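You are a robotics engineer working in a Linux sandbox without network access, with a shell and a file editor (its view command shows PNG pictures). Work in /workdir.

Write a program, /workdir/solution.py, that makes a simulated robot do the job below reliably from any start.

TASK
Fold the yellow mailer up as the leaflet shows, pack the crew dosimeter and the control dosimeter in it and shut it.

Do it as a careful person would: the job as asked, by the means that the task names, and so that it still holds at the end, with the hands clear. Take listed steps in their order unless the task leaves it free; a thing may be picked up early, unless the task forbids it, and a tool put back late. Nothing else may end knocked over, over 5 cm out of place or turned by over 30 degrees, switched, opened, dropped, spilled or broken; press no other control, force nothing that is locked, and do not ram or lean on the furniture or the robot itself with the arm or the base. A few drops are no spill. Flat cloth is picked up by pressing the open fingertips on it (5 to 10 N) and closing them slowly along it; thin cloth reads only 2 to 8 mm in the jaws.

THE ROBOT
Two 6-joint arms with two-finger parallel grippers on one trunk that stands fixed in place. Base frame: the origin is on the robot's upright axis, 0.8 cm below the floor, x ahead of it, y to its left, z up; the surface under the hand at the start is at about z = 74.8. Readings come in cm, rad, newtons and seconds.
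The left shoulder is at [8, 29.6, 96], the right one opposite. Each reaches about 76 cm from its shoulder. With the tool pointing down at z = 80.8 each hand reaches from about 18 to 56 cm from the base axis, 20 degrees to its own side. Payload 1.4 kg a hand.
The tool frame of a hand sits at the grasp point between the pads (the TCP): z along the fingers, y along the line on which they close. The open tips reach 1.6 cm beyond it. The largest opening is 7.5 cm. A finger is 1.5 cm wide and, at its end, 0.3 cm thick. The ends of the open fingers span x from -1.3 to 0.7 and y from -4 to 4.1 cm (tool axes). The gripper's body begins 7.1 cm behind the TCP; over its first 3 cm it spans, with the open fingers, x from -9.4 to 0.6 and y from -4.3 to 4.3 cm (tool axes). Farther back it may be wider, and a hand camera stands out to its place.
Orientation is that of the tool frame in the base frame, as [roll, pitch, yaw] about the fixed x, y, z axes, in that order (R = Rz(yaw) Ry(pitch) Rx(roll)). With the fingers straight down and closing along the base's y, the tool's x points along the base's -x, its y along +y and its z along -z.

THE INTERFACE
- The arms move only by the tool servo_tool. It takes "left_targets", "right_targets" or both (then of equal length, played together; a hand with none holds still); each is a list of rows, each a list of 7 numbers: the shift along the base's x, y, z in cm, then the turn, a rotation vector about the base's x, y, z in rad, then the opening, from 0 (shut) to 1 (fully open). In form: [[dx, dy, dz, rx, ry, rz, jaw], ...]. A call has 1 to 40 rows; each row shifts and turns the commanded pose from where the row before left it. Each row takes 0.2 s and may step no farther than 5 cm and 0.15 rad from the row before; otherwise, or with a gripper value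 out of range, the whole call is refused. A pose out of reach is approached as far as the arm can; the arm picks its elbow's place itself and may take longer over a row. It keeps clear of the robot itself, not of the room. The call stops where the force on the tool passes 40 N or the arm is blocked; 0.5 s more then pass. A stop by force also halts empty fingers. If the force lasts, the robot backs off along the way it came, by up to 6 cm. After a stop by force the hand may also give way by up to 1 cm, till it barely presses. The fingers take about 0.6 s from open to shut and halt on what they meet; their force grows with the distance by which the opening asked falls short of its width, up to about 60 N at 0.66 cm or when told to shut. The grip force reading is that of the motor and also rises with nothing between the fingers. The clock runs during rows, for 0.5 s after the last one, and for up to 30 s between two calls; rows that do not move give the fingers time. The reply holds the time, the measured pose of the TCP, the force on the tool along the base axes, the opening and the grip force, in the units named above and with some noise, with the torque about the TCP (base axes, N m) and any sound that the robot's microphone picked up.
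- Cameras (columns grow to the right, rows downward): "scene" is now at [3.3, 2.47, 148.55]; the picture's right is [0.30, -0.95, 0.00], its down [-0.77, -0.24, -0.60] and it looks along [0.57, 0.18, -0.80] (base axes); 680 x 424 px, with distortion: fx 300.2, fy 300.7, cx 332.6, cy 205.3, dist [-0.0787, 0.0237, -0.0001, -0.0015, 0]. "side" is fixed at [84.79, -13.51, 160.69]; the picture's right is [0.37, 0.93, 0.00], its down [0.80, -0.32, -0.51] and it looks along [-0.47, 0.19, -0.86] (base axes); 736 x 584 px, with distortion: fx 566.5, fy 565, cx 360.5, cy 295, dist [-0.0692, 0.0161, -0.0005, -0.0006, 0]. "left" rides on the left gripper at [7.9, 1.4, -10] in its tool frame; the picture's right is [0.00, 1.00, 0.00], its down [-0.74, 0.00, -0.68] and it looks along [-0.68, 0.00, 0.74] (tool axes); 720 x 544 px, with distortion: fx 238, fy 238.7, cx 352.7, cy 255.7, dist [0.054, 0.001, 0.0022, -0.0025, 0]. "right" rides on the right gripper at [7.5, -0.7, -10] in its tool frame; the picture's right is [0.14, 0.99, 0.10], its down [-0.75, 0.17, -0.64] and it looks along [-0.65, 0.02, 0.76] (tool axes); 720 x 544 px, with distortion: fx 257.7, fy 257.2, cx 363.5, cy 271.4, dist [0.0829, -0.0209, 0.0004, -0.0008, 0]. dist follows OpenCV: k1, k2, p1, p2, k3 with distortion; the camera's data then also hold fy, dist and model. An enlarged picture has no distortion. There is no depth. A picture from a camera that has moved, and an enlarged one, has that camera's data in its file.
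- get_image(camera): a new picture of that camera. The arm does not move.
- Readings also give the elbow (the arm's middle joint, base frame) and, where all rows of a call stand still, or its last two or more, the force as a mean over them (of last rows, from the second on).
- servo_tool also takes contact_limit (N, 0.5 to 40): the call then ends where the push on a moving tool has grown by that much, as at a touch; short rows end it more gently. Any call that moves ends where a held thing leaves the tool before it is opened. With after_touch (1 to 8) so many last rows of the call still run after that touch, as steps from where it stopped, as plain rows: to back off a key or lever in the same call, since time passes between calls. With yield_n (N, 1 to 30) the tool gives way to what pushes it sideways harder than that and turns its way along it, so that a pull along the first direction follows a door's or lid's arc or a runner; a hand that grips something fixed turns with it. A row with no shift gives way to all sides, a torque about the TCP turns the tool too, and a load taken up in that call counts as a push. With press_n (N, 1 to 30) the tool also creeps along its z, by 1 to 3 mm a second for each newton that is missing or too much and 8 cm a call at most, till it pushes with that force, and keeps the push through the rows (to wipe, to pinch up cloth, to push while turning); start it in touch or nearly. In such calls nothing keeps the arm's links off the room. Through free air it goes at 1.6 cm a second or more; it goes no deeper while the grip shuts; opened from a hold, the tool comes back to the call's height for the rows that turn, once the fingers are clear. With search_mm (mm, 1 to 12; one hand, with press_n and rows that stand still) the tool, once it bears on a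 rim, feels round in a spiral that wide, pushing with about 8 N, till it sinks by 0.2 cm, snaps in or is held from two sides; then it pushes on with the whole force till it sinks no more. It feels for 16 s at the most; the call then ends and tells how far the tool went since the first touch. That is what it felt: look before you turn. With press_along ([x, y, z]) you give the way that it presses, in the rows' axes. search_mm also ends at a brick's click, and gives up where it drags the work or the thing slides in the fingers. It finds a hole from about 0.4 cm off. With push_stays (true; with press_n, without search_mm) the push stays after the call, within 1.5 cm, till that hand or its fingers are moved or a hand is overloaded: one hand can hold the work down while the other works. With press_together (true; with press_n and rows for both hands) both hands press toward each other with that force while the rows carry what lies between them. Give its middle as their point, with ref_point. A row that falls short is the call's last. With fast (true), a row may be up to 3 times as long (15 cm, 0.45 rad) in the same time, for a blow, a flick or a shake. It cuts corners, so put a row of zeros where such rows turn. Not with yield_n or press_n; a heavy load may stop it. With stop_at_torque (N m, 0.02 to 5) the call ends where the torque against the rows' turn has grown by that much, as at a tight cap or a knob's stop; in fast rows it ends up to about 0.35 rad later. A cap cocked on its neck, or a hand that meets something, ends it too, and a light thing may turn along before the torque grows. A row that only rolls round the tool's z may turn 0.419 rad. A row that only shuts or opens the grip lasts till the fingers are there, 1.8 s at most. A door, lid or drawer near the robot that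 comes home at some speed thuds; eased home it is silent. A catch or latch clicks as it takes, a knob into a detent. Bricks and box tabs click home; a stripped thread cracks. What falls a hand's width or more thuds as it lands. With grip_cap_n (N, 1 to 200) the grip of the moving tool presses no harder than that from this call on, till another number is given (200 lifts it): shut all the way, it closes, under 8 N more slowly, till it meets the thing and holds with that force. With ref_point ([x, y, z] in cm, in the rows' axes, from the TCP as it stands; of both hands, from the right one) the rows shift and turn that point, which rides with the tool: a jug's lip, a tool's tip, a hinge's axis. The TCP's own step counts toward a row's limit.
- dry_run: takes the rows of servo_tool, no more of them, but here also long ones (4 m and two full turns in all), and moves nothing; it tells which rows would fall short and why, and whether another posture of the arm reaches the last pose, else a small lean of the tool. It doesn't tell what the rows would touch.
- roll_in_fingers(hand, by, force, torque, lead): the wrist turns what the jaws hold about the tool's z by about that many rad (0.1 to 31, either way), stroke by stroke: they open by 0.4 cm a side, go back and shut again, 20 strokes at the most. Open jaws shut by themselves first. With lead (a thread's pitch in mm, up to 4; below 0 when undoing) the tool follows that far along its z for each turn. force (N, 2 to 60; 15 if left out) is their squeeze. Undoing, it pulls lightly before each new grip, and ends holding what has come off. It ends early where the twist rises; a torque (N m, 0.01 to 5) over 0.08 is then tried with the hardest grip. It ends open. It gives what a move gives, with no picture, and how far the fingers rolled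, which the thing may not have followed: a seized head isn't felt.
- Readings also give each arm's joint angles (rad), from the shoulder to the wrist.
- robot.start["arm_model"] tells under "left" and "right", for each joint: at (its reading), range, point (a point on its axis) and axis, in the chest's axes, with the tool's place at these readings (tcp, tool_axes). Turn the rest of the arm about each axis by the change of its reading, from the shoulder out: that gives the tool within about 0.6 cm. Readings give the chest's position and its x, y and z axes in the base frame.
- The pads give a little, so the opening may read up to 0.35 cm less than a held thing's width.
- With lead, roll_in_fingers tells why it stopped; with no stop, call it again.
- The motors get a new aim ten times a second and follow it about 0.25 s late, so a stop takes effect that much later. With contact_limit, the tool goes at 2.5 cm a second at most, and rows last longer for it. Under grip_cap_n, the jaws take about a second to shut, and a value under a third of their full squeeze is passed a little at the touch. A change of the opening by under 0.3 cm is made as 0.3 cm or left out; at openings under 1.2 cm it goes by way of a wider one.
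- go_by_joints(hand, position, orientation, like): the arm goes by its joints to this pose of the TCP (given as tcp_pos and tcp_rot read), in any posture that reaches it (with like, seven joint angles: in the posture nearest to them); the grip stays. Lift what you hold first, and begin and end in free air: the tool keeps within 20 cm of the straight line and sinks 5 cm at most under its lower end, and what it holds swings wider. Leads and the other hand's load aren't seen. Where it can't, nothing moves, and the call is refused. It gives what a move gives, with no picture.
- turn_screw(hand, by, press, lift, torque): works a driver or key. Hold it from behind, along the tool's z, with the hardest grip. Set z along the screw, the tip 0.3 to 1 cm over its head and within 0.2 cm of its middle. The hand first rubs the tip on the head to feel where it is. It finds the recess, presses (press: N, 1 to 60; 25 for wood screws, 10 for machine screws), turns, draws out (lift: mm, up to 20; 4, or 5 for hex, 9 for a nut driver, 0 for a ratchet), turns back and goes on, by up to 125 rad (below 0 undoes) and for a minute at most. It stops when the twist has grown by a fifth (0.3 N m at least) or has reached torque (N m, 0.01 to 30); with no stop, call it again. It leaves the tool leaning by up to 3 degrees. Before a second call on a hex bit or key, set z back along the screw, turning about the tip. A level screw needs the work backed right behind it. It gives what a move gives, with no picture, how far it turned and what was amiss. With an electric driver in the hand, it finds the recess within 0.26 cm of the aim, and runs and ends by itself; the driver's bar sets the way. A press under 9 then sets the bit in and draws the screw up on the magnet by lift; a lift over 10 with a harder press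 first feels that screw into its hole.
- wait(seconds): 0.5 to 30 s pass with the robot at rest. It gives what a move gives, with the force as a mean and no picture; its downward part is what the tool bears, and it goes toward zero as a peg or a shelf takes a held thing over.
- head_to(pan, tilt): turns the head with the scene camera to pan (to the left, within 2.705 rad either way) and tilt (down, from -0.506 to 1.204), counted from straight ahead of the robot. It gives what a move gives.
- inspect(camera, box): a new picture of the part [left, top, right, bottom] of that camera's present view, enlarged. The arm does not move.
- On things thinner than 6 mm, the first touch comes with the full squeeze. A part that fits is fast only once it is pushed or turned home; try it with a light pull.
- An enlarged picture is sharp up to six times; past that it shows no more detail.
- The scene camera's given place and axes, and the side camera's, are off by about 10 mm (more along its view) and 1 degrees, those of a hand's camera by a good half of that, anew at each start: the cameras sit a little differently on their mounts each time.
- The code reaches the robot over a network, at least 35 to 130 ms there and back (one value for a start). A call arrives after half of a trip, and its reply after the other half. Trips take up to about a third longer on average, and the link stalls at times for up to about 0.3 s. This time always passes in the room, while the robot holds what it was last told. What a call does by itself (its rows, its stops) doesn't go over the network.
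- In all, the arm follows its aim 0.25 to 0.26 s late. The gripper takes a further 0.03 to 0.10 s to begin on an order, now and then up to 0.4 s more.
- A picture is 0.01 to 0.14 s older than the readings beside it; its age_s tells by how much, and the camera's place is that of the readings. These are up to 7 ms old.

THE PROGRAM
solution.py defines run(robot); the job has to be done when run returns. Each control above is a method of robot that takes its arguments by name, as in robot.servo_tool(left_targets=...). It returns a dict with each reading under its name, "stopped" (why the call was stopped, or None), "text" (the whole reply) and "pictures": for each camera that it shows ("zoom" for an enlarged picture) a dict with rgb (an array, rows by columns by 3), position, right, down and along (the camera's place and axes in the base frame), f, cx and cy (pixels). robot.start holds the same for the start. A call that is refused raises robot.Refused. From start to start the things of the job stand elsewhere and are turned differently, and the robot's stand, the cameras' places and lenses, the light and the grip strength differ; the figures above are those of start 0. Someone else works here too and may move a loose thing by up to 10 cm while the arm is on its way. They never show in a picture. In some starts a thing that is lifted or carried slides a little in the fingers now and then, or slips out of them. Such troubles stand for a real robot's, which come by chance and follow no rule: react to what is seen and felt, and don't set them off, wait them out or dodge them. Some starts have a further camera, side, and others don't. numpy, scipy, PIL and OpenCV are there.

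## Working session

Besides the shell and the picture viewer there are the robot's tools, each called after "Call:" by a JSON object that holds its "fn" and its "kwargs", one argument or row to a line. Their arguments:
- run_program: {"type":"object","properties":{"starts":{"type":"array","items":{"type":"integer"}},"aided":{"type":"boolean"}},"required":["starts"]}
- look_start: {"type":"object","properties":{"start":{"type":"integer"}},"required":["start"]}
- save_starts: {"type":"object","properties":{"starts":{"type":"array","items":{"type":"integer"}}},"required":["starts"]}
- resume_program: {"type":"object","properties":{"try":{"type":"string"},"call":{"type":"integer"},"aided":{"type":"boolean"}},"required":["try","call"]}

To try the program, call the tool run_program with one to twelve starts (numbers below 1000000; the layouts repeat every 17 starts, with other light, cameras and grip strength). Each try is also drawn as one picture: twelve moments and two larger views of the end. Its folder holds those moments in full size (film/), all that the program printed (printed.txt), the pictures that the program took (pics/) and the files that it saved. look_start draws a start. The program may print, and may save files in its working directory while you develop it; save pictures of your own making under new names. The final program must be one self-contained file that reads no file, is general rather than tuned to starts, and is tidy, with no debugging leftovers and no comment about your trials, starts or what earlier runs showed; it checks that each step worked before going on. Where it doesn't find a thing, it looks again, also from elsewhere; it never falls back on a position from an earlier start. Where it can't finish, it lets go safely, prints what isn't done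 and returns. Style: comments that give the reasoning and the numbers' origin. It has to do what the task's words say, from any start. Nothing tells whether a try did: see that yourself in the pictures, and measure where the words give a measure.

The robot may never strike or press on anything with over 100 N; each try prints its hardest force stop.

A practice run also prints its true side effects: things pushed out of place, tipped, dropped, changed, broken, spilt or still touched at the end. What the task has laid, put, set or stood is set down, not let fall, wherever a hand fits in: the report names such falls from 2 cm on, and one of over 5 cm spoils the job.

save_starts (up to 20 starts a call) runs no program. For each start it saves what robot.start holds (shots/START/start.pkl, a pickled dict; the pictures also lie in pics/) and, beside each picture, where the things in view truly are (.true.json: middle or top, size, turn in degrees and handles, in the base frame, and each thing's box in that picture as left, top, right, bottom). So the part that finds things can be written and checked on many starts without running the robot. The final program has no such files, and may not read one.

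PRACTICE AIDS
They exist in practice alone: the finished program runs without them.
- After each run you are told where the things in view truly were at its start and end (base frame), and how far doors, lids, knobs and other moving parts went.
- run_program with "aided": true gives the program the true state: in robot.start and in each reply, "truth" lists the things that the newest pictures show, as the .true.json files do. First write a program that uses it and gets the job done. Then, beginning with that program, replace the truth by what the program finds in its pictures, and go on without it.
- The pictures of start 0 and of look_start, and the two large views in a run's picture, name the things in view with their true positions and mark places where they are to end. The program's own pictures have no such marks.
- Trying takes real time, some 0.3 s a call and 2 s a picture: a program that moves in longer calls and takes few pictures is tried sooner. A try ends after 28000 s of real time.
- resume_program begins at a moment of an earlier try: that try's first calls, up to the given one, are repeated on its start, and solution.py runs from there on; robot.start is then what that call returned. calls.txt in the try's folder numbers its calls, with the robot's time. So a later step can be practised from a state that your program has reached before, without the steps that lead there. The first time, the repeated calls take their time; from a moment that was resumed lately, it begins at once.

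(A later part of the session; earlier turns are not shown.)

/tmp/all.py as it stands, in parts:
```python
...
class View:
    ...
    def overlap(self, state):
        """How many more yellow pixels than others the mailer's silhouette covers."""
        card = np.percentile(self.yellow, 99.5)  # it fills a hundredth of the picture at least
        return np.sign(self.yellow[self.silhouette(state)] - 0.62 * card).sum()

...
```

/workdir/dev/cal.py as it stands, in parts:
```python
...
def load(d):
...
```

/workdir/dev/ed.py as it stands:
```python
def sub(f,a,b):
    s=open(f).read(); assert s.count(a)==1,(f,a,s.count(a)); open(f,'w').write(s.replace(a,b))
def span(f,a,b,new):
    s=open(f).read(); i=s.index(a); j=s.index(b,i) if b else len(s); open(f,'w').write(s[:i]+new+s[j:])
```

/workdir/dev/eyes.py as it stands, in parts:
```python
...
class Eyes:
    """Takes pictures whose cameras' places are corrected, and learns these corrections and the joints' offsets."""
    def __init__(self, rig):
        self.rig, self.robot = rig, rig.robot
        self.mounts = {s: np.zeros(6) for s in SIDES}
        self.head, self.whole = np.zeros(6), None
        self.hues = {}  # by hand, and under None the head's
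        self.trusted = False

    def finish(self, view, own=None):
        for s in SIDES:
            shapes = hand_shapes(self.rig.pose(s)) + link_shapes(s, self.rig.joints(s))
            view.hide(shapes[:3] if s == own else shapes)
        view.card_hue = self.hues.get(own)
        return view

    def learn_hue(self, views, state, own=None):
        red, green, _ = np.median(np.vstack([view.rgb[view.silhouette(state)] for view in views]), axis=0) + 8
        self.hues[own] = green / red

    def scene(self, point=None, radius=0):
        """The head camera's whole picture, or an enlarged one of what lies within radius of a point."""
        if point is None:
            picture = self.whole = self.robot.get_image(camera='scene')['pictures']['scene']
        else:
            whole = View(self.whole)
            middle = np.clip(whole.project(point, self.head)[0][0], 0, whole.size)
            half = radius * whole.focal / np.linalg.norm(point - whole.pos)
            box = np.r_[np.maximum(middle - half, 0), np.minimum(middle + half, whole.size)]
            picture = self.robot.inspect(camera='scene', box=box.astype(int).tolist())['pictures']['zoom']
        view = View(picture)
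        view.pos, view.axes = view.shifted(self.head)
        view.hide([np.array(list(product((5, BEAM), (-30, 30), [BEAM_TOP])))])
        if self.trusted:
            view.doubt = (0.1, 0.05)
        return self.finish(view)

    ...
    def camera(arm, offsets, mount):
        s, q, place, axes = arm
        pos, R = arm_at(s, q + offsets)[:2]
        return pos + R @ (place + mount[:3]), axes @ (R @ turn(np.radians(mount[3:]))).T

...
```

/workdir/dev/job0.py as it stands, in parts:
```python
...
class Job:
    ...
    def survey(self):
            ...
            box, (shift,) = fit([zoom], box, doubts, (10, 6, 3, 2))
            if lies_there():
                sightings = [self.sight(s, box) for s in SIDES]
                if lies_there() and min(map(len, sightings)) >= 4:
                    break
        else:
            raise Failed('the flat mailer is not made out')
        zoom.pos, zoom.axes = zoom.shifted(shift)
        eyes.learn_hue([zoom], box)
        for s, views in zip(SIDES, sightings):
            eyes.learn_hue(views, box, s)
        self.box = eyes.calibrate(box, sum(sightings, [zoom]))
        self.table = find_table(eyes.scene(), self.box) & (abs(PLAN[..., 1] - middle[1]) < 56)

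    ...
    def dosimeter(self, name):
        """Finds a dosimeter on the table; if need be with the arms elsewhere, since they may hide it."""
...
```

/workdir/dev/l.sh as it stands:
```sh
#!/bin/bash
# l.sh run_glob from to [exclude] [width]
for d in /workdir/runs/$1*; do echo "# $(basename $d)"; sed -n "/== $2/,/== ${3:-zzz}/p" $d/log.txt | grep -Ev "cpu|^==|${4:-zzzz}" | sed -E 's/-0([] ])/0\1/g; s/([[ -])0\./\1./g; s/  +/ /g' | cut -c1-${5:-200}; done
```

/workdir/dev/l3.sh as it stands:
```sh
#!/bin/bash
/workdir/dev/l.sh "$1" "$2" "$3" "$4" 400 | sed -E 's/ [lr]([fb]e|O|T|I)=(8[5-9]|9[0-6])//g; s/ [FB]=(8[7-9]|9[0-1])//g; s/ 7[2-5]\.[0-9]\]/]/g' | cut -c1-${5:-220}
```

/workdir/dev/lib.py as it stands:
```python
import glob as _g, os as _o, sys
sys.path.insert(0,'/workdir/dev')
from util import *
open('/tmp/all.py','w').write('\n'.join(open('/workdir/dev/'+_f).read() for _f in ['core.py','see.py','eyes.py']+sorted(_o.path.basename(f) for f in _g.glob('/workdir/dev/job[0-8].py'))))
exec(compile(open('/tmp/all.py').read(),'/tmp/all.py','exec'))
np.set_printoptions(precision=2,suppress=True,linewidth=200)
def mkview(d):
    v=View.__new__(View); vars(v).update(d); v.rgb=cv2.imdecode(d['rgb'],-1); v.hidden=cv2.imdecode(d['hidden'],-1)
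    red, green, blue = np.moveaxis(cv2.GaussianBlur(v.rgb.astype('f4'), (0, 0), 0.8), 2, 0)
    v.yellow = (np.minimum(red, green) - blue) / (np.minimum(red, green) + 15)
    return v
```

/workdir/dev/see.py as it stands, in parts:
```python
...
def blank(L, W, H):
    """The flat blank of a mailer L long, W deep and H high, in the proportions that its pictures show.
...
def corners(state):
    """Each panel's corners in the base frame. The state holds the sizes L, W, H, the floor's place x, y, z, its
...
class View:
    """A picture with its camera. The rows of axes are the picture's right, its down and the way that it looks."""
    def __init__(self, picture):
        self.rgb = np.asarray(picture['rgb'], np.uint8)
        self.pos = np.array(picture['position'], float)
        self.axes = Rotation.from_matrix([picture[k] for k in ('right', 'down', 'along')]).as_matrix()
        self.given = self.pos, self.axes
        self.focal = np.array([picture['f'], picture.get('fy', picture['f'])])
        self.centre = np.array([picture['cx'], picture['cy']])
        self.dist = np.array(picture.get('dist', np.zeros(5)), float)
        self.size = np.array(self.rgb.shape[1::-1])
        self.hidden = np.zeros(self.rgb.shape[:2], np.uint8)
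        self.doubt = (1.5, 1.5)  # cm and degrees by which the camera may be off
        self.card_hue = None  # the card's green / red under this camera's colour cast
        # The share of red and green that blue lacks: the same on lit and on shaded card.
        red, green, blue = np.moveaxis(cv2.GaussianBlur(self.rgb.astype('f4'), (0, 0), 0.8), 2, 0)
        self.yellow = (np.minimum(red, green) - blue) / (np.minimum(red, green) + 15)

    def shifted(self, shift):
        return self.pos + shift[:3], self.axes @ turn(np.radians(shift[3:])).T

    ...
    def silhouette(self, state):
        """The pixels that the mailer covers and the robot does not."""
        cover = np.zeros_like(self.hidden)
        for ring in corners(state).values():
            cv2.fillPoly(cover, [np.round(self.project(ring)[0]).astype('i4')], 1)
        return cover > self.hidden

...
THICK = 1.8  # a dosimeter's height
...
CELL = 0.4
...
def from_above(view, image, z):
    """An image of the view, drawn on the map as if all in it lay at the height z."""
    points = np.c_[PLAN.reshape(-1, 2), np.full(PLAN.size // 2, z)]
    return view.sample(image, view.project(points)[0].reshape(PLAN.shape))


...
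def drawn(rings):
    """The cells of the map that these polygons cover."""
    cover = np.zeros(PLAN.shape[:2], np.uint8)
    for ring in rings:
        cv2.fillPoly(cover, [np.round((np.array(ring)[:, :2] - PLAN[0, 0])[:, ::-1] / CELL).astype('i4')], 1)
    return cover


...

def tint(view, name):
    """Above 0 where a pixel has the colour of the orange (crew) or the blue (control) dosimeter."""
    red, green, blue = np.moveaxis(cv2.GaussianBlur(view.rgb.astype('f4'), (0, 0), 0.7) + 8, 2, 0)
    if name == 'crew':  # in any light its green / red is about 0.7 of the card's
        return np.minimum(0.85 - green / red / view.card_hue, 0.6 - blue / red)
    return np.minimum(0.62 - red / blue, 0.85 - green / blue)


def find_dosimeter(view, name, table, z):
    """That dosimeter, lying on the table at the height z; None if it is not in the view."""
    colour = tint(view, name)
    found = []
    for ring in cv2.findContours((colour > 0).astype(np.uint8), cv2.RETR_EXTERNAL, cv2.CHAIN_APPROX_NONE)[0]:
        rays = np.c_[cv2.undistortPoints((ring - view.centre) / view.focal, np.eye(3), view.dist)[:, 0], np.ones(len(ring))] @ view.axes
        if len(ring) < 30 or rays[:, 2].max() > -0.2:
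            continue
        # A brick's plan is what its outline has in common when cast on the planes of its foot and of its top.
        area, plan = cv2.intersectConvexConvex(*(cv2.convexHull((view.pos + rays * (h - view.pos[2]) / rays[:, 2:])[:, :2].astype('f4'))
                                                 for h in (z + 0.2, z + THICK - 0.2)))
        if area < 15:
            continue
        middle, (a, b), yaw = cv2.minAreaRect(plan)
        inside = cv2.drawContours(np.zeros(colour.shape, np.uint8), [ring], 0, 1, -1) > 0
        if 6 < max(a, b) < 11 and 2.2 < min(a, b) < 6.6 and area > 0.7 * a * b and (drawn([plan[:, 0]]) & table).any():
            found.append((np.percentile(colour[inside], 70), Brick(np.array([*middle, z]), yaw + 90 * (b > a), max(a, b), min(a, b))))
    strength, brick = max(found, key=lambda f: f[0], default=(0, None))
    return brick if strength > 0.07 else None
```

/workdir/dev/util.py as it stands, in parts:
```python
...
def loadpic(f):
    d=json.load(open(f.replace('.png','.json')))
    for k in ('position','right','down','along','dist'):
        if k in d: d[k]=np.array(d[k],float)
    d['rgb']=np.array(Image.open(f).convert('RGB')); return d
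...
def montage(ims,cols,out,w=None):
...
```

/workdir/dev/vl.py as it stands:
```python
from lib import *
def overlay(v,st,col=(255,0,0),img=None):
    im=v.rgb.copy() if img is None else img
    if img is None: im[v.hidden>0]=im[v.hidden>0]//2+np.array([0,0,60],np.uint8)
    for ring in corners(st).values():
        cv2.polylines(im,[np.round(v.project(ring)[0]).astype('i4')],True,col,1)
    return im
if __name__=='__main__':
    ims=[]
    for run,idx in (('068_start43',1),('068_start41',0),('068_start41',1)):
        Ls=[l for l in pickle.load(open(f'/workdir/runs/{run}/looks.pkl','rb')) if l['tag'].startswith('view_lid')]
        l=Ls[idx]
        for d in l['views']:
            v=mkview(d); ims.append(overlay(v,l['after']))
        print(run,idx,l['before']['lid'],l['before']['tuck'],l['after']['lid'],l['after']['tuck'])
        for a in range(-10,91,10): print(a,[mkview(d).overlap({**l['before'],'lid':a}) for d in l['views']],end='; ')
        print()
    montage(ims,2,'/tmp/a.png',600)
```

View /tmp/a.png

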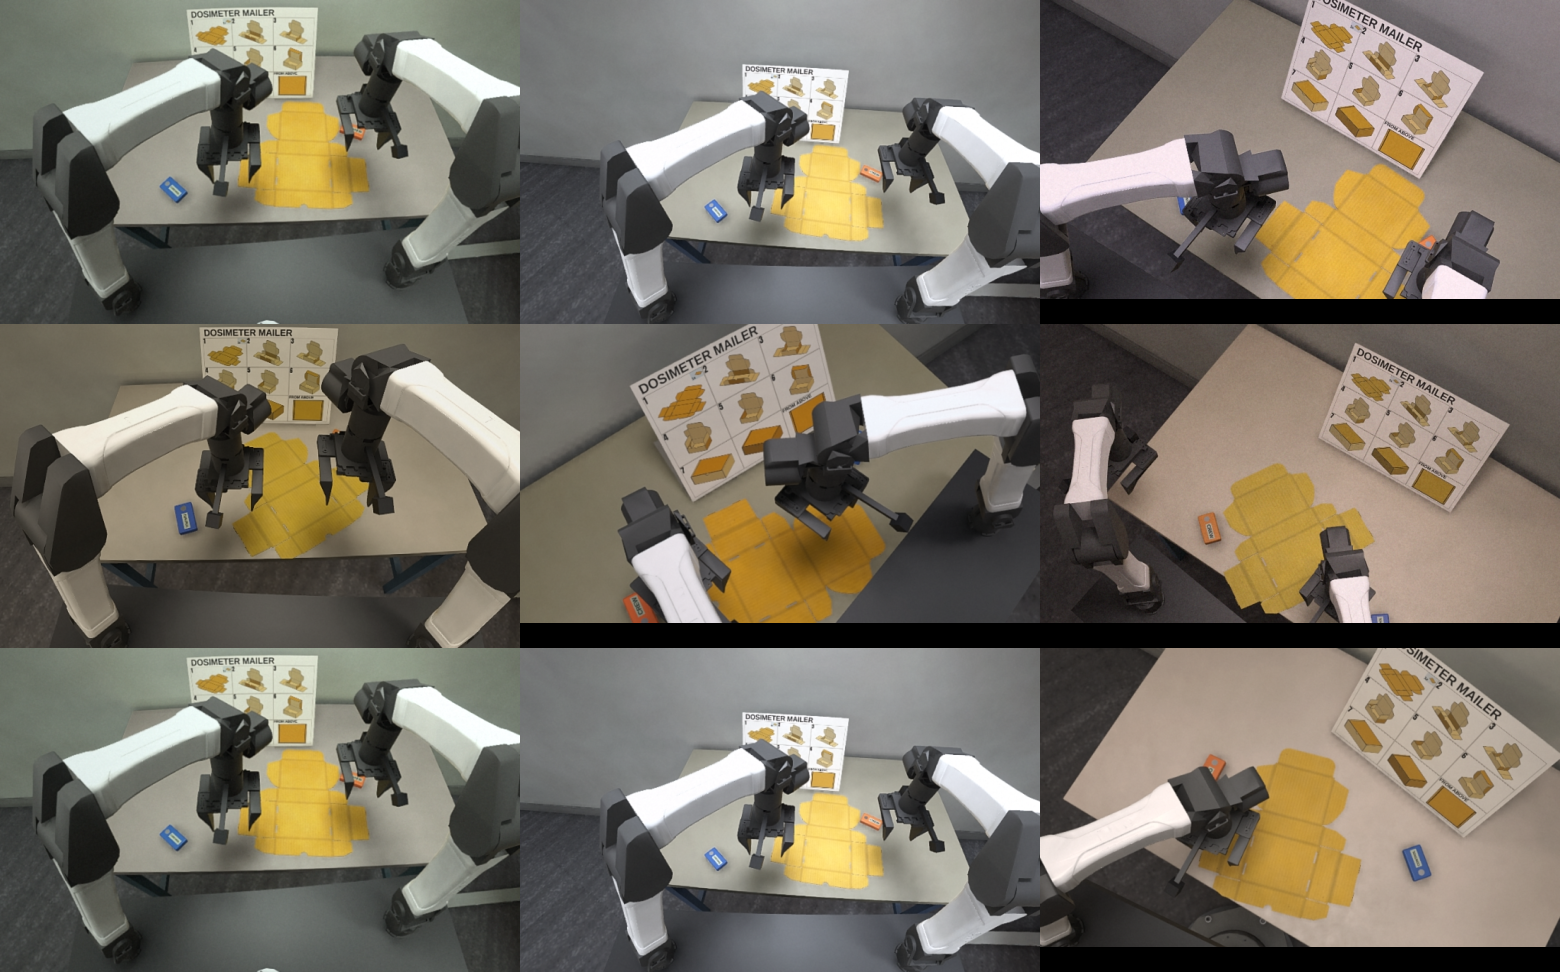

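```bash
cd /workdir/dev && cat > e.py <<'E'
from ed import *
sub('see.py',"        self.card_hue = None  # the card's green / red under this camera's colour cast\n","        self.palette = None  # the colours of the table and of the card, as this camera shows them\n")
span('see.py',"def tint","def find_dosimeter",'''def tint(view, name):
    """Above 0 where a pixel has the colour of the orange (crew) or the blue (control) dosimeter.

    Colours are taken as shares of the table's, which cancels the cast of the light and of the camera.
    """
    def hue(red, green, blue):  # 0 is red and 1 yellow, also where a glare pales them
        return (green - blue) / np.maximum(red - blue, 1e-3)

    table, card = view.palette
    red, green, blue = np.moveaxis(cv2.GaussianBlur(view.rgb.astype('f4'), (0, 0), 0.7) / table + 0.05, 2, 0)
    if name == 'crew':  # its hue is half of the card's
        return np.minimum(0.72 - hue(red, green, blue) / min(hue(*card / table), 0.92), 0.78 - blue / red)
    return np.minimum(0.66 - red / blue, 0.82 - green / blue)


''')
sub('eyes.py',"self.hues = {}  # by hand, and under None the head's","self.palettes = {}  # by hand, and under None the head's")
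sub('eyes.py',"view.card_hue = self.hues.get(own)","view.palette = self.palettes.get(own)")
span('eyes.py',"    def learn_hue","    def scene",'''    def learn_colours(self, views, state, own=None):
        table, card = [], []
        for view in views:
            inside = view.silhouette(state)
            card.append(view.rgb[inside])
            table.append(view.rgb[cv2.dilate(inside.astype(np.uint8), np.ones((61, 61))) > inside + view.hidden])
        self.palettes[own] = [np.median(np.vstack(pixels), axis=0).astype('f4') for pixels in (table, card)]

''')
sub('job0.py',"eyes.learn_hue([zoom], box)","eyes.learn_colours([zoom], box)")
sub('job0.py',"eyes.learn_hue(views, box, s)","eyes.learn_colours(views, box, s)")
E
python3 e.py; cat > q.py <<'E'
from vl import *
ZERO={**dict.fromkeys(blank(1,1,1),0),'tilt':0}
for d in sorted(glob.glob('/workdir/runs/08[12]*')+glob.glob('/workdir/runs/07[57]*')+glob.glob('/workdir/runs/068*')):
    if not os.path.exists(d+'/looks.pkl'): continue
    Ls=pickle.load(open(d+'/looks.pkl','rb')); C=pickle.load(open(d+'/check.pkl','rb'))
    if 'make_room' not in C: continue
    st=C['make_room'][1]; e=Eyes.__new__(Eyes); e.palettes={}
    e.learn_colours([mkview(Ls[0]['views'][0])],{**ZERO,**Ls[0]['after']}); P=e.palettes[None]; out=[]
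    for l in Ls:
        if l['tag'].startswith('packed'):
            v=mkview(l['views'][0]); v.palette=P; b={**ZERO,**l['after']}
            o=tuple(int((( from_above(v,tint(v,n),b['z']+THICK)>t)&drawn([corners(b)['floor']])).sum()*CELL**2) for n,t in (('crew',0),('crew',.04),('control',.04)))
            if not out or max(abs(np.array(o)-out[-1]))>3: out.append(o)
    res=[]
    for f in sorted(glob.glob(d+'/pics/*_scene.png'))[1:]:
        v=View(loadpic(f)); v.pos,v.axes=v.shifted(st['eyes']['head']); v.palette=P
        res.append([find_dosimeter(v,n,st['job']['table'],st['job']['box']['z']) for n in ('crew','control')])
    print(d[14:],out,*[''.join('-' if r[k] is None else 'x' for r in res)+' '+str(np.round([f([r[k][j] for r in res if r[k]] or [0]) for j in (2,3) for f in (min,max)],1)) for k in (0,1)],flush=True)
E
python3 q.py
```

```text
068_start35 [] xxxxxx- [8.6 8.6 4.9 5. ] xxxxxxx [8.3 8.4 4.6 4.7]
068_start36 [(0, 0, 0), (31, 29, 0), (32, 31, 27)] xxxxxxxxxxxxx [8.  8.5 4.7 4.9] xxxxxxxxxxxxx [7.9 8.  4.4 4.5]
068_start40 [(0, 0, 0), (28, 26, 0), (28, 26, 26)] xxxxxxxxxxxx [7.8 8.4 4.3 4.8] xxxxxxxxxxxx [6.3 8.  4.4 4.4]
068_start41 [(0, 0, 0), (42, 40, 0), (42, 41, 36)] xxxxxxxxxxx [9.6 9.8 5.1 5.6] xxxxxxxxxxx [9.  9.1 5.2 5.4]
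068_start43 [(0, 0, 0), (34, 33, 0), (36, 33, 32)] xxxxxxxxx [8.5 9.1 4.8 5.4] xxxxxxxxx [8.5 8.6 5.  5.1]
068_start44 [(0, 0, 0), (35, 33, 0), (35, 33, 34)] xxxxxxxxxxx [8.3 9.  4.9 5.3] xxxxxxxxxxx [8.8 8.9 4.8 4.8]
068_start45 [(0, 0, 0), (29, 28, 0), (34, 32, 26)] xxxxxxxxxxx [8.1 8.4 4.5 4.8] xxxxxx--xxx [8.  8.1 4.2 4.4]
068_start55 [] xxxxx [8.1 8.2 4.6 4.7] xxxxx [7.8 7.8 4.5 4.5]
075_start38 [(0, 0, 0), (31, 30, 0), (31, 29, 27)] xxxxxxxxxx [8.  8.3 4.5 4.9] xxxxxxxxxx [7.9 7.9 4.5 4.5]
075_start46 [(0, 0, 0), (33, 32, 0), (33, 32, 30)] xxxxxxxxxx [8.3 8.8 5.  5.1] xxxxxxxxxx [8.3 8.5 4.6 4.6]
075_start47 [(0, 0, 0), (28, 27, 0), (30, 29, 26)] xxxxxxxxxxxxx [8.  8.3 4.3 4.8] xxxxxxxxxxxxx [7.6 7.7 4.3 4.5]
075_start48 [] xxxxxxxxxxxxxxxx [8.9 9.  5.3 5.3] xxxxxxxxxxxxxxxx [8.5 8.5 4.9 5.1]
075_start49 [] xxxxxxxx [7.9 8.2 3.3 4.8] xxxxxxxx [7.5 7.5 4.  4. ]
075_start50 [(0, 0, 0)] xxxxxxxxxxxxxxxxxxxxxxxxxxx [8.1 8.5 4.9 5. ] xxxxxxxxxxxxxxxxxxxxxxxxxxx [7.8 7.8 4.5 4.5]
075_start51 [(0, 0, 0), (32, 30, 0), (32, 30, 27)] xxxxxxxxxxx [7.8 8.4 4.4 4.9] xxxxxxxxxxx [7.7 7.9 4.3 4.3]
077_start47 [(0, 0, 0), (29, 27, 0), (30, 28, 26)] xxxxxxxxxxxx [7.9 8.3 4.3 4.7] xxxxxxxxxxxx [7.6 7.7 4.3 4.5]
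077_start48 [] xxxxxxx [8.9 8.9 5.2 5.3] xxxxxxx [8.5 8.5 4.9 5. ]
077_start49 [(0, 0, 0), (27, 26, 0), (27, 26, 24)] xxxxxxxxxxx [7.7 8.2 4.6 4.7] xxxxxxxxxxx [7.6 7.6 4.1 4.2]
077_start50 [(0, 0, 0), (32, 31, 0), (32, 32, 28)] xxxxxxxxx [8.  8.7 4.8 4.9] xxxxxxxxx [8.1 8.1 4.5 4.5]
081_start52 [(0, 0, 0), (30, 29, 0), (30, 29, 25)] xxxxxxxxxxxx [8.2 8.7 4.7 5. ] xxxxxxx--xxx [8.2 8.3 4.5 4.6]
081_start53 [] xxxxxxx [8.1 8.3 4.6 4.7] xxxxxxx [7.8 8.  4.3 4.3]
081_start54 [] xxxxxxxxxxx [8.3 8.4 4.7 4.8] xxxxxxxxxxx [7.8 7.9 4.3 4.4]
081_start56 [(0, 0, 0), (27, 26, 0), (26, 26, 25)] xxxxxxxxxxx [7.7 8.3 4.5 4.8] xxxxxxxxxxx [7.5 7.6 4.3 4.4]
081_start57 [(1, 0, 0), (31, 29, 0), (31, 29, 24)] xxxxxxxxxxx [7.8 8.  4.6 4.7] xxxxxxxxxxx [7.8 7.9 4.3 4.3]
081_start58 [(0, 0, 0), (39, 36, 0), (40, 37, 33)] xxxxxxxxxxx [9.2 9.4 5.2 5.4] xxxxxxxxxxx [8.9 9.  5.  5.2]
081_start59 [(0, 0, 0), (30, 29, 0), (33, 27, 29)] xxxxxxxxxxxxx--- [6.9 8.7 5.1 6. ] xxxxxxxxxxxxxxxx [8.4 8.6 4.3 4.7]
081_start65 [(0, 0, 0), (30, 30, 0), (30, 30, 30)] xxxxxxxxxxxxxx-xx [7.6 8.8 4.8 5.2] xxxxxxxxxxxxxx-xx [6.7 8.5 4.3 5. ]
082_start53 [(0, 0, 0), (31, 29, 0), (31, 29, 28)] xxxxxxxxxxx [8.2 8.3 4.5 4.7] xxxxxxxxxxx [7.9 8.  4.3 4.3]
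082_start54 [(0, 0, 0), (30, 28, 0), (31, 28, 28)] xxxxxxxxxxxxxxxx [8.  8.3 4.4 4.8] xxxxxxxxxxxxxxxx [7.7 7.9 4.3 4.4]
082_start60 [(0, 0, 0), (34, 33, 0), (34, 33, 32)] xxxxxxxxxx [8.9 9.1 4.9 5.4] xxxxxxxxxx [8.5 8.7 5.1 5.1]
082_start61 [(0, 0, 0), (36, 36, 0), (37, 36, 33)] xxxxxxxxxxxx [8.8 9.1 5.1 5.4] xxxxxxxxxxxx [8.8 8.9 4.7 4.8]
082_start62 [(0, 0, 0), (32, 31, 0), (32, 30, 26)] xxxxxxxxxxxx [8.1 8.2 4.5 4.7] xxxxxxxxxxxx [8.  8.1 4.3 4.4]
082_start63 [(0, 0, 0), (36, 33, 0), (36, 33, 31)] xxxxxxxxxx [8.6 8.9 5.  5.2] xxxxxxxxxx [8.4 8.7 4.7 4.7]
082_start64 [] xxxxxxxxxxxxxxxxx [8.  8.2 4.6 4.7] xxxxxxxxxxxxxxxxx [7.5 7.6 4.2 4.4]
082_start65 [(0, 0, 0)] xxxxxxxxxxxx [8.7 9.1 4.7 5.2] xxxxxxxxxxxx [8.3 8.5 4.8 4.9]
082_start66 [(0, 0, 0), (26, 22, 0)] xxxxxxxxxxxxxxxxxxxx [7.2 8.6 4.2 4.8] xxxxxxxxxxxxxxxxxxxx [7.3 7.3 3.9 3.9]
082_start67 [(0, 0, 0), (30, 29, 0), (30, 30, 23)] xxxxxxxxx [7.9 8.4 4.6 4.8] xxxxxxxxx [7.8 7.8 4.4 4.4]
```

```bash
cd /workdir/dev && ./l3.sh 082_start67 fold_tuck1 zzz zzz 210 | sed -E 's/ [lr]W=[0-9]+//g' | head -66; ./l3.sh 082_start62 fold_walls turn_round zzz 150 | head -36
```

```text
# 082_start67
 LOOK take_front:7 [434 437] [39.7 .6] -90/0 F=85 lid=3 tuck=7 TRUE [40.1 .3] -91/0
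633 take_front:9 l e[-.1 -.0 .0] F[1 0 1] g4.99 :: [40.1 .3] -91/0 lid=2
636 pinch:1 l e[-.2 -.1 .1] F[0 0 1] g0.14 :: [39.5 .3] -90/0
637 take_front:14 l e[-.5 .3 -.1] F[-2 1 4] g0.14 :: [39.7 .4] -89/0
 LOOK take_front:15 [311 315] [39.4 .6] -88/0 B=93 lid=-2 tuck=9 TRUE [39.7 .4] -89/0
642 fold_tuck:11 r e[-.2 -.2 .2] F[-1 -2 0] g4.99 :: [39.7 .4] -89/0 tuck=3
644 pinch:1 r e[-.1 -.2 .2] F[-1 -2 -1] g0.12 :: [39.7 .4] -90/0 lid=3 tuck=5
649 fold_tuck:14 r e[.3 -.3 .7] F[-2 -1 1] g0.12 :: [39.7 .4] -90/0 B=85 lid=-35 tuck=115
653 fold_tuck:18 r e[.6 -.2 .5] F[0 0 2] g0.12 :: [39.7 .4] -90/0 lid=16 tuck=51
659 fold_tuck:20 r e[-.1 -.1 .2] F[-2 2 -1] :: [39.7 .3] -90/0 lid=2
 LOOK fold_tuck:21 [337 342] [39.4 .6] -89/0 lid=6 tuck=57 TRUE [39.7 .3] -90/0 lid=2
666 withdraw:6 l e[-.0 -.3 .1] F[-2 0 0] :: [39.7 .3] -89/0
670 view_lid:2 l e[-.2 .2 .0] F[-1 0 0] g7.48 :: [39.7 .3] -89/0 lid=2 tuck=57
 LOOK view_lid:4 [442 449] [39.3 .6] -89/0 lid=6 tuck=62 TRUE [39.7 .3] -89/0 lid=2 tuck=57
675 lower_lid:14 r e[-.1 -.2 .4] F[-2 0 0] g5.19 :: [39.7 .3] -89/0 lid=2 tuck=57
676 lower_lid:16 r e[-.1 -.2 -.2] F[2 1 0] g5.19 :: [39.7 .3] -89/0 lid=4 tuck=72
677 lower_lid:16 r e[.1 -.2 .0] F[4 0 2] g4.9 :: [39.7 .3] -89/0 lid=16 tuck=74
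679 lower_lid:16 r e[.0 -.2 .1] F[1 0 1] g4.61 :: [39.7 .3] -89/0 lid=28 tuck=79
680 lower_lid:16 r e[.1 -.1 .3] F[0 1 1] g4.61 :: [39.7 .3] -89/0 lid=44 tuck=76
684 lower_lid:18 l e[-.2 .2 -.5] F[1 -1 0] :: [39.7 .3] -89/0 lid=44 tuck=76
684 lower_lid:19 l e[.3 .1 -.2] F[3 -1 0] :: [39.7 .3] -89/0 lid=44 tuck=77
686 steer:4 r e[.4 -.2 .2] F[-4 -1 1] g3.94 l e[-.0 .1 -.1] F[5 1 0] :: [39.5 .4] -89/0 lid=49 tuck=105
687 steer:4 r e[.2 -.4 .1] F[-1 -1 2] g3.42 l e[-.0 .1 -.1] F[3 1 4] :: [39.5 .4] -89/0 lid=56 tuck=110
688 steer:4 r e[.2 -.4 .1] F[0 1 1] g2.99 l e[-.2 .2 -.2] F[3 0 -1] :: [39.3 .4] -89/0 lid=58 tuck=128
690 steer:4 r e[.7 -.2 .8] F[0 0 2] g3.02 l e[-.1 .2 -.2] F[2 0 1] :: [39.3 .6] -89/0 lid=58 tuck=131
691 steer:4 r e[1.0 .0 1.3] F[-1 -1 1] g3.04 l e[-.2 .2 -.2] F[2 0 1] :: [39.3 .6] -89/0 lid=61 tuck=131
692 steer:4 r e[1.2 .2 1.5] F[0 0 2] g3.36 l e[-.2 .2 -.2] F[2 1 1] :: [39.3 .6] -89/0 lid=66 tuck=125
694 lower_lid:24 r e[.3 -.0 .5] F[1 1 1] g5.13 l e[-.1 -.1 .2] F[1 -1 0] :: [38.4 .3] -92/0 lid=71 tuck=102
694 lower_lid:24 r e[.3 -.2 .3] F[-1 -1 1] g5.13 l e[-.1 -.1 .1] F[0 1 0] :: [37.9 .2] -93/0 lid=76 tuck=101
695 lower_lid:24 r e[.4 -.2 .2] F[0 0 1] g5.13 l e[-.1 -.1 .1] F[-1 0 0] :: [37.8 .2] -93/0 lid=82 tuck=97
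697 lower_lid:25 r e[-.2 -.5 .0] F[0 -2 9] g5.1 :: [37.7 -.1] -94/0 lid=91 tuck=89
721 lower_lid:27 r e[.1 .2 .5] F[-1 1 -1] l e[-.0 -.1 .1] F[0 0 0] :: [37.7 -.1] -94/0
725 view_lid:2 l e[-.2 .1 .2] F[0 -1 0] g7.5 :: [37.7 -.1] -94/0 lid=91 tuck=89
 LOOK view_lid:4 [383 393] [37.3 .1] -93/0 lid=67 tuck=34 TRUE [37.7 -.1] -94/0 lid=91 tuck=89
RETRY the lid does not stay shut
730 withdraw:6 l e[.0 -.2 -.0] F[1 0 1] :: [37.7 -.1] -94/0
733 withdraw:6 r e[.1 -.1 .4] F[0 -1 1] :: [37.7 -.1] -94/0
738 view_lid:2 l e[-.1 .1 .1] F[-1 0 0] g7.48 :: [37.7 -.1] -94/0 lid=91 tuck=89
 LOOK view_lid:4 [393 403] [37.3 .1] -93/0 lid=56 tuck=24 TRUE [37.7 -.1] -94/0 lid=91 tuck=89
742 lower_lid:14 r e[-.3 -.1 .0] F[-1 -1 0] g5.19 :: [37.7 -.1] -94/0 lid=91 tuck=89
744 lower_lid:16 r e[-.2 -.2 -.1] F[1 -1 0] g5.19 :: [37.7 -.1] -94/0 lid=91 tuck=89
744 lower_lid:16 r e[-.5 -.3 -.5] F[0 0 0] g4.9 :: [37.7 -.1] -94/0 lid=91 tuck=89
745 lower_lid:16 r e[-.3 -.1 -.3] F[-1 0 -1] g4.61 :: [37.7 -.1] -94/0 lid=91 tuck=89
746 lower_lid:16 r e[-.3 -.2 -.3] F[-1 -1 0] g4.61 :: [37.7 -.1] -94/0 lid=91 tuck=89
749 lower_lid:18 l e[-.1 .2 -.5] F[2 0 0] :: [37.7 -.1] -94/0 lid=91 tuck=89
750 lower_lid:19 l e[.2 .2 -.2] F[1 -1 0] :: [37.4 -.1] -93/0 lid=91 tuck=89
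752 steer:4 r e[1.3 -.3 -.2] F[0 -2 1] g3.89 l e[-1.4 .3 -.5] F[3 0 0] :: [36.1 -.2] -87/0 lid=91 tuck=89
753 steer:4 r e[1.0 -.4 -.2] F[2 1 -1] g3.45 l e[-1.4 .3 -.5] F[1 0 0] :: [36.1 -.2] -87/0 lid=91 tuck=89
754 steer:4 r e[.8 -.5 -.2] F[0 0 0] g2.84 l e[-1.4 .3 -.5] F[0 0 0] :: [36.1 -.2] -87/0 lid=91 tuck=89
756 steer:4 r e[.8 -.4 .2] F[2 0 0] g3.16 l e[-1.4 .3 -.5] F[0 -2 0] :: [36.1 -.2] -87/0 lid=91 tuck=89
756 steer:4 r e[.7 -.5 .2] F[1 0 1] g3.16 l e[-1.4 .3 -.5] F[0 0 0] :: [36.1 -.2] -87/0 lid=91 tuck=89
757 steer:4 r e[.7 -.5 .2] F[1 0 1] g3.45 l e[-1.4 .3 -.5] F[0 0 0] :: [36.1 -.2] -87/0 lid=91 tuck=89
759 lower_lid:24 r e[-.6 -.6 -.6] F[1 0 1] g5.16 l e[-.2 .0 -.0] F[0 0 0] :: [36.1 -.2] -87/0 lid=91 tuck=89
760 lower_lid:24 r e[-.5 -.6 -.7] F[0 0 0] g5.16 l e[-.2 .0 -.0] F[1 1 -1] :: [36.1 -.2] -87/0 lid=91 tuck=89
761 lower_lid:24 r e[-.4 -.5 -.6] F[-1 -1 0] g5.16 l e[-.2 .0 -.0] F[0 1 0] :: [36.1 -.2] -87/0 lid=91 tuck=89
762 lower_lid:25 r e[-.9 -.8 -.0] F[-3 -4 14] g5.1 :: [36.1 -.2] -87/0 lid=92 tuck=88
786 lower_lid:27 r e[-.1 .3 .1] F[-2 2 0] l e[.1 -.1 .0] F[0 0 0] :: [36.2 -.1] -87/0
790 view_lid:2 l e[-.1 .2 .1] F[0 0 1] g7.5 :: [36.2 -.1] -87/0 lid=92 tuck=88
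 LOOK view_lid:4 [375 382] [35.9 .1] -87/0 lid=67 tuck=58 TRUE [36.2 -.1] -87/0 lid=92 tuck=88
RETRY the lid does not stay shut
795 withdraw:6 l e[.1 .1 .2] F[-1 1 0] :: [36.2 -.1] -87/0
799 withdraw:6 r e[-.1 .1 .2] F[0 -1 0] :: [36.2 -.1] -87/0
803 view_lid:2 l e[.1 .2 .2] F[1 0 1] g7.48 :: [36.2 -.1] -87/0 lid=92 tuck=88
 LOOK view_lid:4 [382 398] [35.9 .0] -87/0 lid=54 tuck=60 TRUE [36.2 -.1] -87/0 lid=92 tuck=88
808 lower_lid:14 r e[-.2 -.2 .1] F[0 -2 0] g5.22 :: [36.2 -.1] -87/0 lid=92 tuck=88
# 082_start62
 LOOK fold_walls:8 [342 345] [40.8 3.4] -177/0 TRUE [41.2 3.8] -176/0 
140 pin:2 l e[.2 .1 .1] F[-1 0 1] :: [41.2 3.8] -176/0 
143 bear:5 l e[-.2 1.0 -.5] F[0 1 12] :: [41.2 3.8] -176/0 
146 start_lid:15 r e[.1 .0 .4] F[-1 -1 1] :: [41.2 3.8] -176/0 
148 start_lid:16 r e[.2 -.8 -.2] F[-1 -6 1] :: [41.2 3.8] -176/0 
150 start_lid:18 r e[-.0 -.3 .4] F[0 -4 0] :: [41.2 3.8] -176/0 B=8 lid=15 tuck=6
153 start_lid:19 r e[.1 -.2 -.3] F[0 0 0] :: [41.2 3.8] -176/0 
 LOOK start_lid:20 [232 235] [40.7 3.4] -177/0 TRUE [41.2 3.8] -176/0 
156 start_lid:15 r e[.0 .1 .3] F[-1 0 1] :: [41.2 3.8] -176/0 
158 start_lid:16 r e[-.1 -.8 -.2] F[0 -7 0] :: [41.2 3.8] -176/0 
161 start_lid:18 r e[-.0 -.3 .4] F[1 -4 1] :: [41.2 3.8] -176/0 B=8 lid=16 tuck=6
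164 start_lid:19 r e[-.1 -.3 -.0] F[-1 0 0] :: [41.2 3.8] -176/0 
 LOOK start_lid:20 [236 238] [40.7 3.4] -177/0 TRUE [41.2 3.8] -176/0 
166 start_lid:15 r e[.2 -.1 .3] F[0 -1 1] :: [41.2 3.8] -176/0 
169 start_lid:16 r e[-.0 -.8 -.2] F[0 -6 0] :: [41.2 3.9] -176/0 
171 start_lid:18 r e[-.1 -.3 .5] F[-1 -4 1] :: [41.2 3.9] -176/0 B=8 lid=16 tuck=6
174 start_lid:19 r e[-.0 -.1 .1] F[-1 1 0] :: [41.2 3.9] -176/0 
 LOOK start_lid:20 [237 239] [40.7 3.4] -177/0 TRUE [41.2 3.9] -176/0 
176 start_lid:15 r e[-.3 .0 .3] F[-1 0 0] :: [41.2 3.9] -176/0 
179 start_lid:16 r e[-.1 -.8 -.2] F[-1 -8 0] :: [41.2 3.9] -176/0 
181 start_lid:18 r e[-.1 -.2 .7] F[-2 -5 0] :: [41.2 3.9] -176/0 B=7 lid=18 tuck=6
184 start_lid:19 r e[-.4 -.2 .0] F[-2 0 0] :: [41.2 3.9] -176/0 
 LOOK start_lid:20 [237 237] [40.7 3.5] -177/0 lid=2 TRUE [41.2 3.9] -176/0 
187 start_lid:15 r e[-.2 -.2 .6] F[0 0 1] :: [41.2 3.9] -176/0 
189 start_lid:16 r e[-.0 -.9 -.1] F[0 -7 0] :: [41.2 3.9] -176/0 
192 start_lid:18 r e[-.0 -.2 .5] F[0 -4 2] :: [41.2 3.9] -176/0 B=7 lid=18 tuck=6
194 start_lid:19 r e[-.4 .1 -.2] F[0 -1 0] :: [41.2 3.9] -176/0 lid=2
 LOOK start_lid:20 [237 237] [40.7 3.5] -177/0 lid=2 TRUE [41.2 3.9] -176/0 lid=2
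RETRY the edge of the tuck flap does not come up
201 withdraw:6 l e[-.3 .2 -.2] F[-1 -1 -1] :: [41.1 5.1] -176/0 lid=2
204 withdraw:6 r e[.0 .0 .3] F[1 0 1] :: [41.1 5.1] -176/0 lid=2
 LOOK fold_walls:8 [338 339] [40.7 4.7] -177/0 lid=2 TRUE [41.1 5.1] -176/0 lid=2
210 pin:2 l e[.0 .0 .3] F[-1 1 1] :: [41.1 5.1] -176/0 lid=2
212 bear:5 l e[-.5 1.0 -.5] F[-2 1 12] :: [41.1 5.1] -176/0 lid=2
215 start_lid:15 r e[.2 .1 .1] F[1 0 1] :: [41.1 5.1] -176/0 lid=2
```

```bash
cd /workdir/dev && cat > q.py <<'E'
from vl import *
ims=[]
for r,i in (('67',1),('67',2),('60',1),('61',1)):
    l=[l for l in pickle.load(open(f'/workdir/runs/082_start{r}/looks.pkl','rb')) if l['tag'].startswith('view_lid')][i]
    V=[mkview(d) for d in l['views']]
    ims+=[cv2.resize(overlay(V[0],l['after']),(720,544)),overlay(V[1],l['after']),cv2.cvtColor(np.clip(V[1].yellow*300,0,255).astype('u1'),cv2.COLOR_GRAY2RGB)]
    print(r,l['after']['lid'],l['after']['tuck'],[np.percentile(v.yellow,99.5) for v in V])
    for t in (30,90): print(t,[(a,[int(v.overlap({**l['before'],'lid':a,'tuck':t})) for v in V]) for a in range(50,91,10)])
montage(ims,3,'/tmp/a.png',500)
E
python3 q.py
```

```text
67 67.45232027641254 33.94245177653229 [np.float32(0.5693309), np.float32(0.6763724)]
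30 [(50, [-9782, 3385]), (60, [-9763, 3388]), (70, [-9703, 3390]), (80, [-7672, 3392]), (90, [-8578, 3452])]
90 [(50, [-9782, 3385]), (60, [-9763, 3388]), (70, [-9762, 3484]), (80, [-9762, 3462]), (90, [-9762, 3374])]
67 56.161774567622736 24.261317890610457 [np.float32(0.56716484), np.float32(0.6769578)]
30 [(50, [-3525, 5571]), (60, [-3464, 5566]), (70, [-3819, 5562]), (80, [-5971, 5513]), (90, [-7232, 5491])]
90 [(50, [-3514, 5571]), (60, [-3464, 5566]), (70, [-3458, 5421]), (80, [-3458, 5437]), (90, [-3458, 5568])]
60 90.68135639973559 89.99999999949955 [np.float32(0.6860308), np.float32(0.7171671)]
30 [(50, [-4984, 2726]), (60, [-4975, 2783]), (70, [-4975, 3103]), (80, [-5647, 3942]), (90, [-6937, 4998])]
90 [(50, [-4984, 2726]), (60, [-4975, 2460]), (70, [-4975, 2722]), (80, [-4975, 3920]), (90, [-4975, 5066])]
61 90.72082979198937 84.5889526015786 [np.float32(0.67645603), np.float32(0.73612916)]
30 [(50, [-5114, 2669]), (60, [-5124, 2659]), (70, [-5112, 2779]), (80, [-5058, 3254]), (90, [-6354, 4076])]
90 [(50, [-5114, 2669]), (60, [-5124, 2431]), (70, [-5124, 2424]), (80, [-5124, 3217]), (90, [-5124, 4104])]
```

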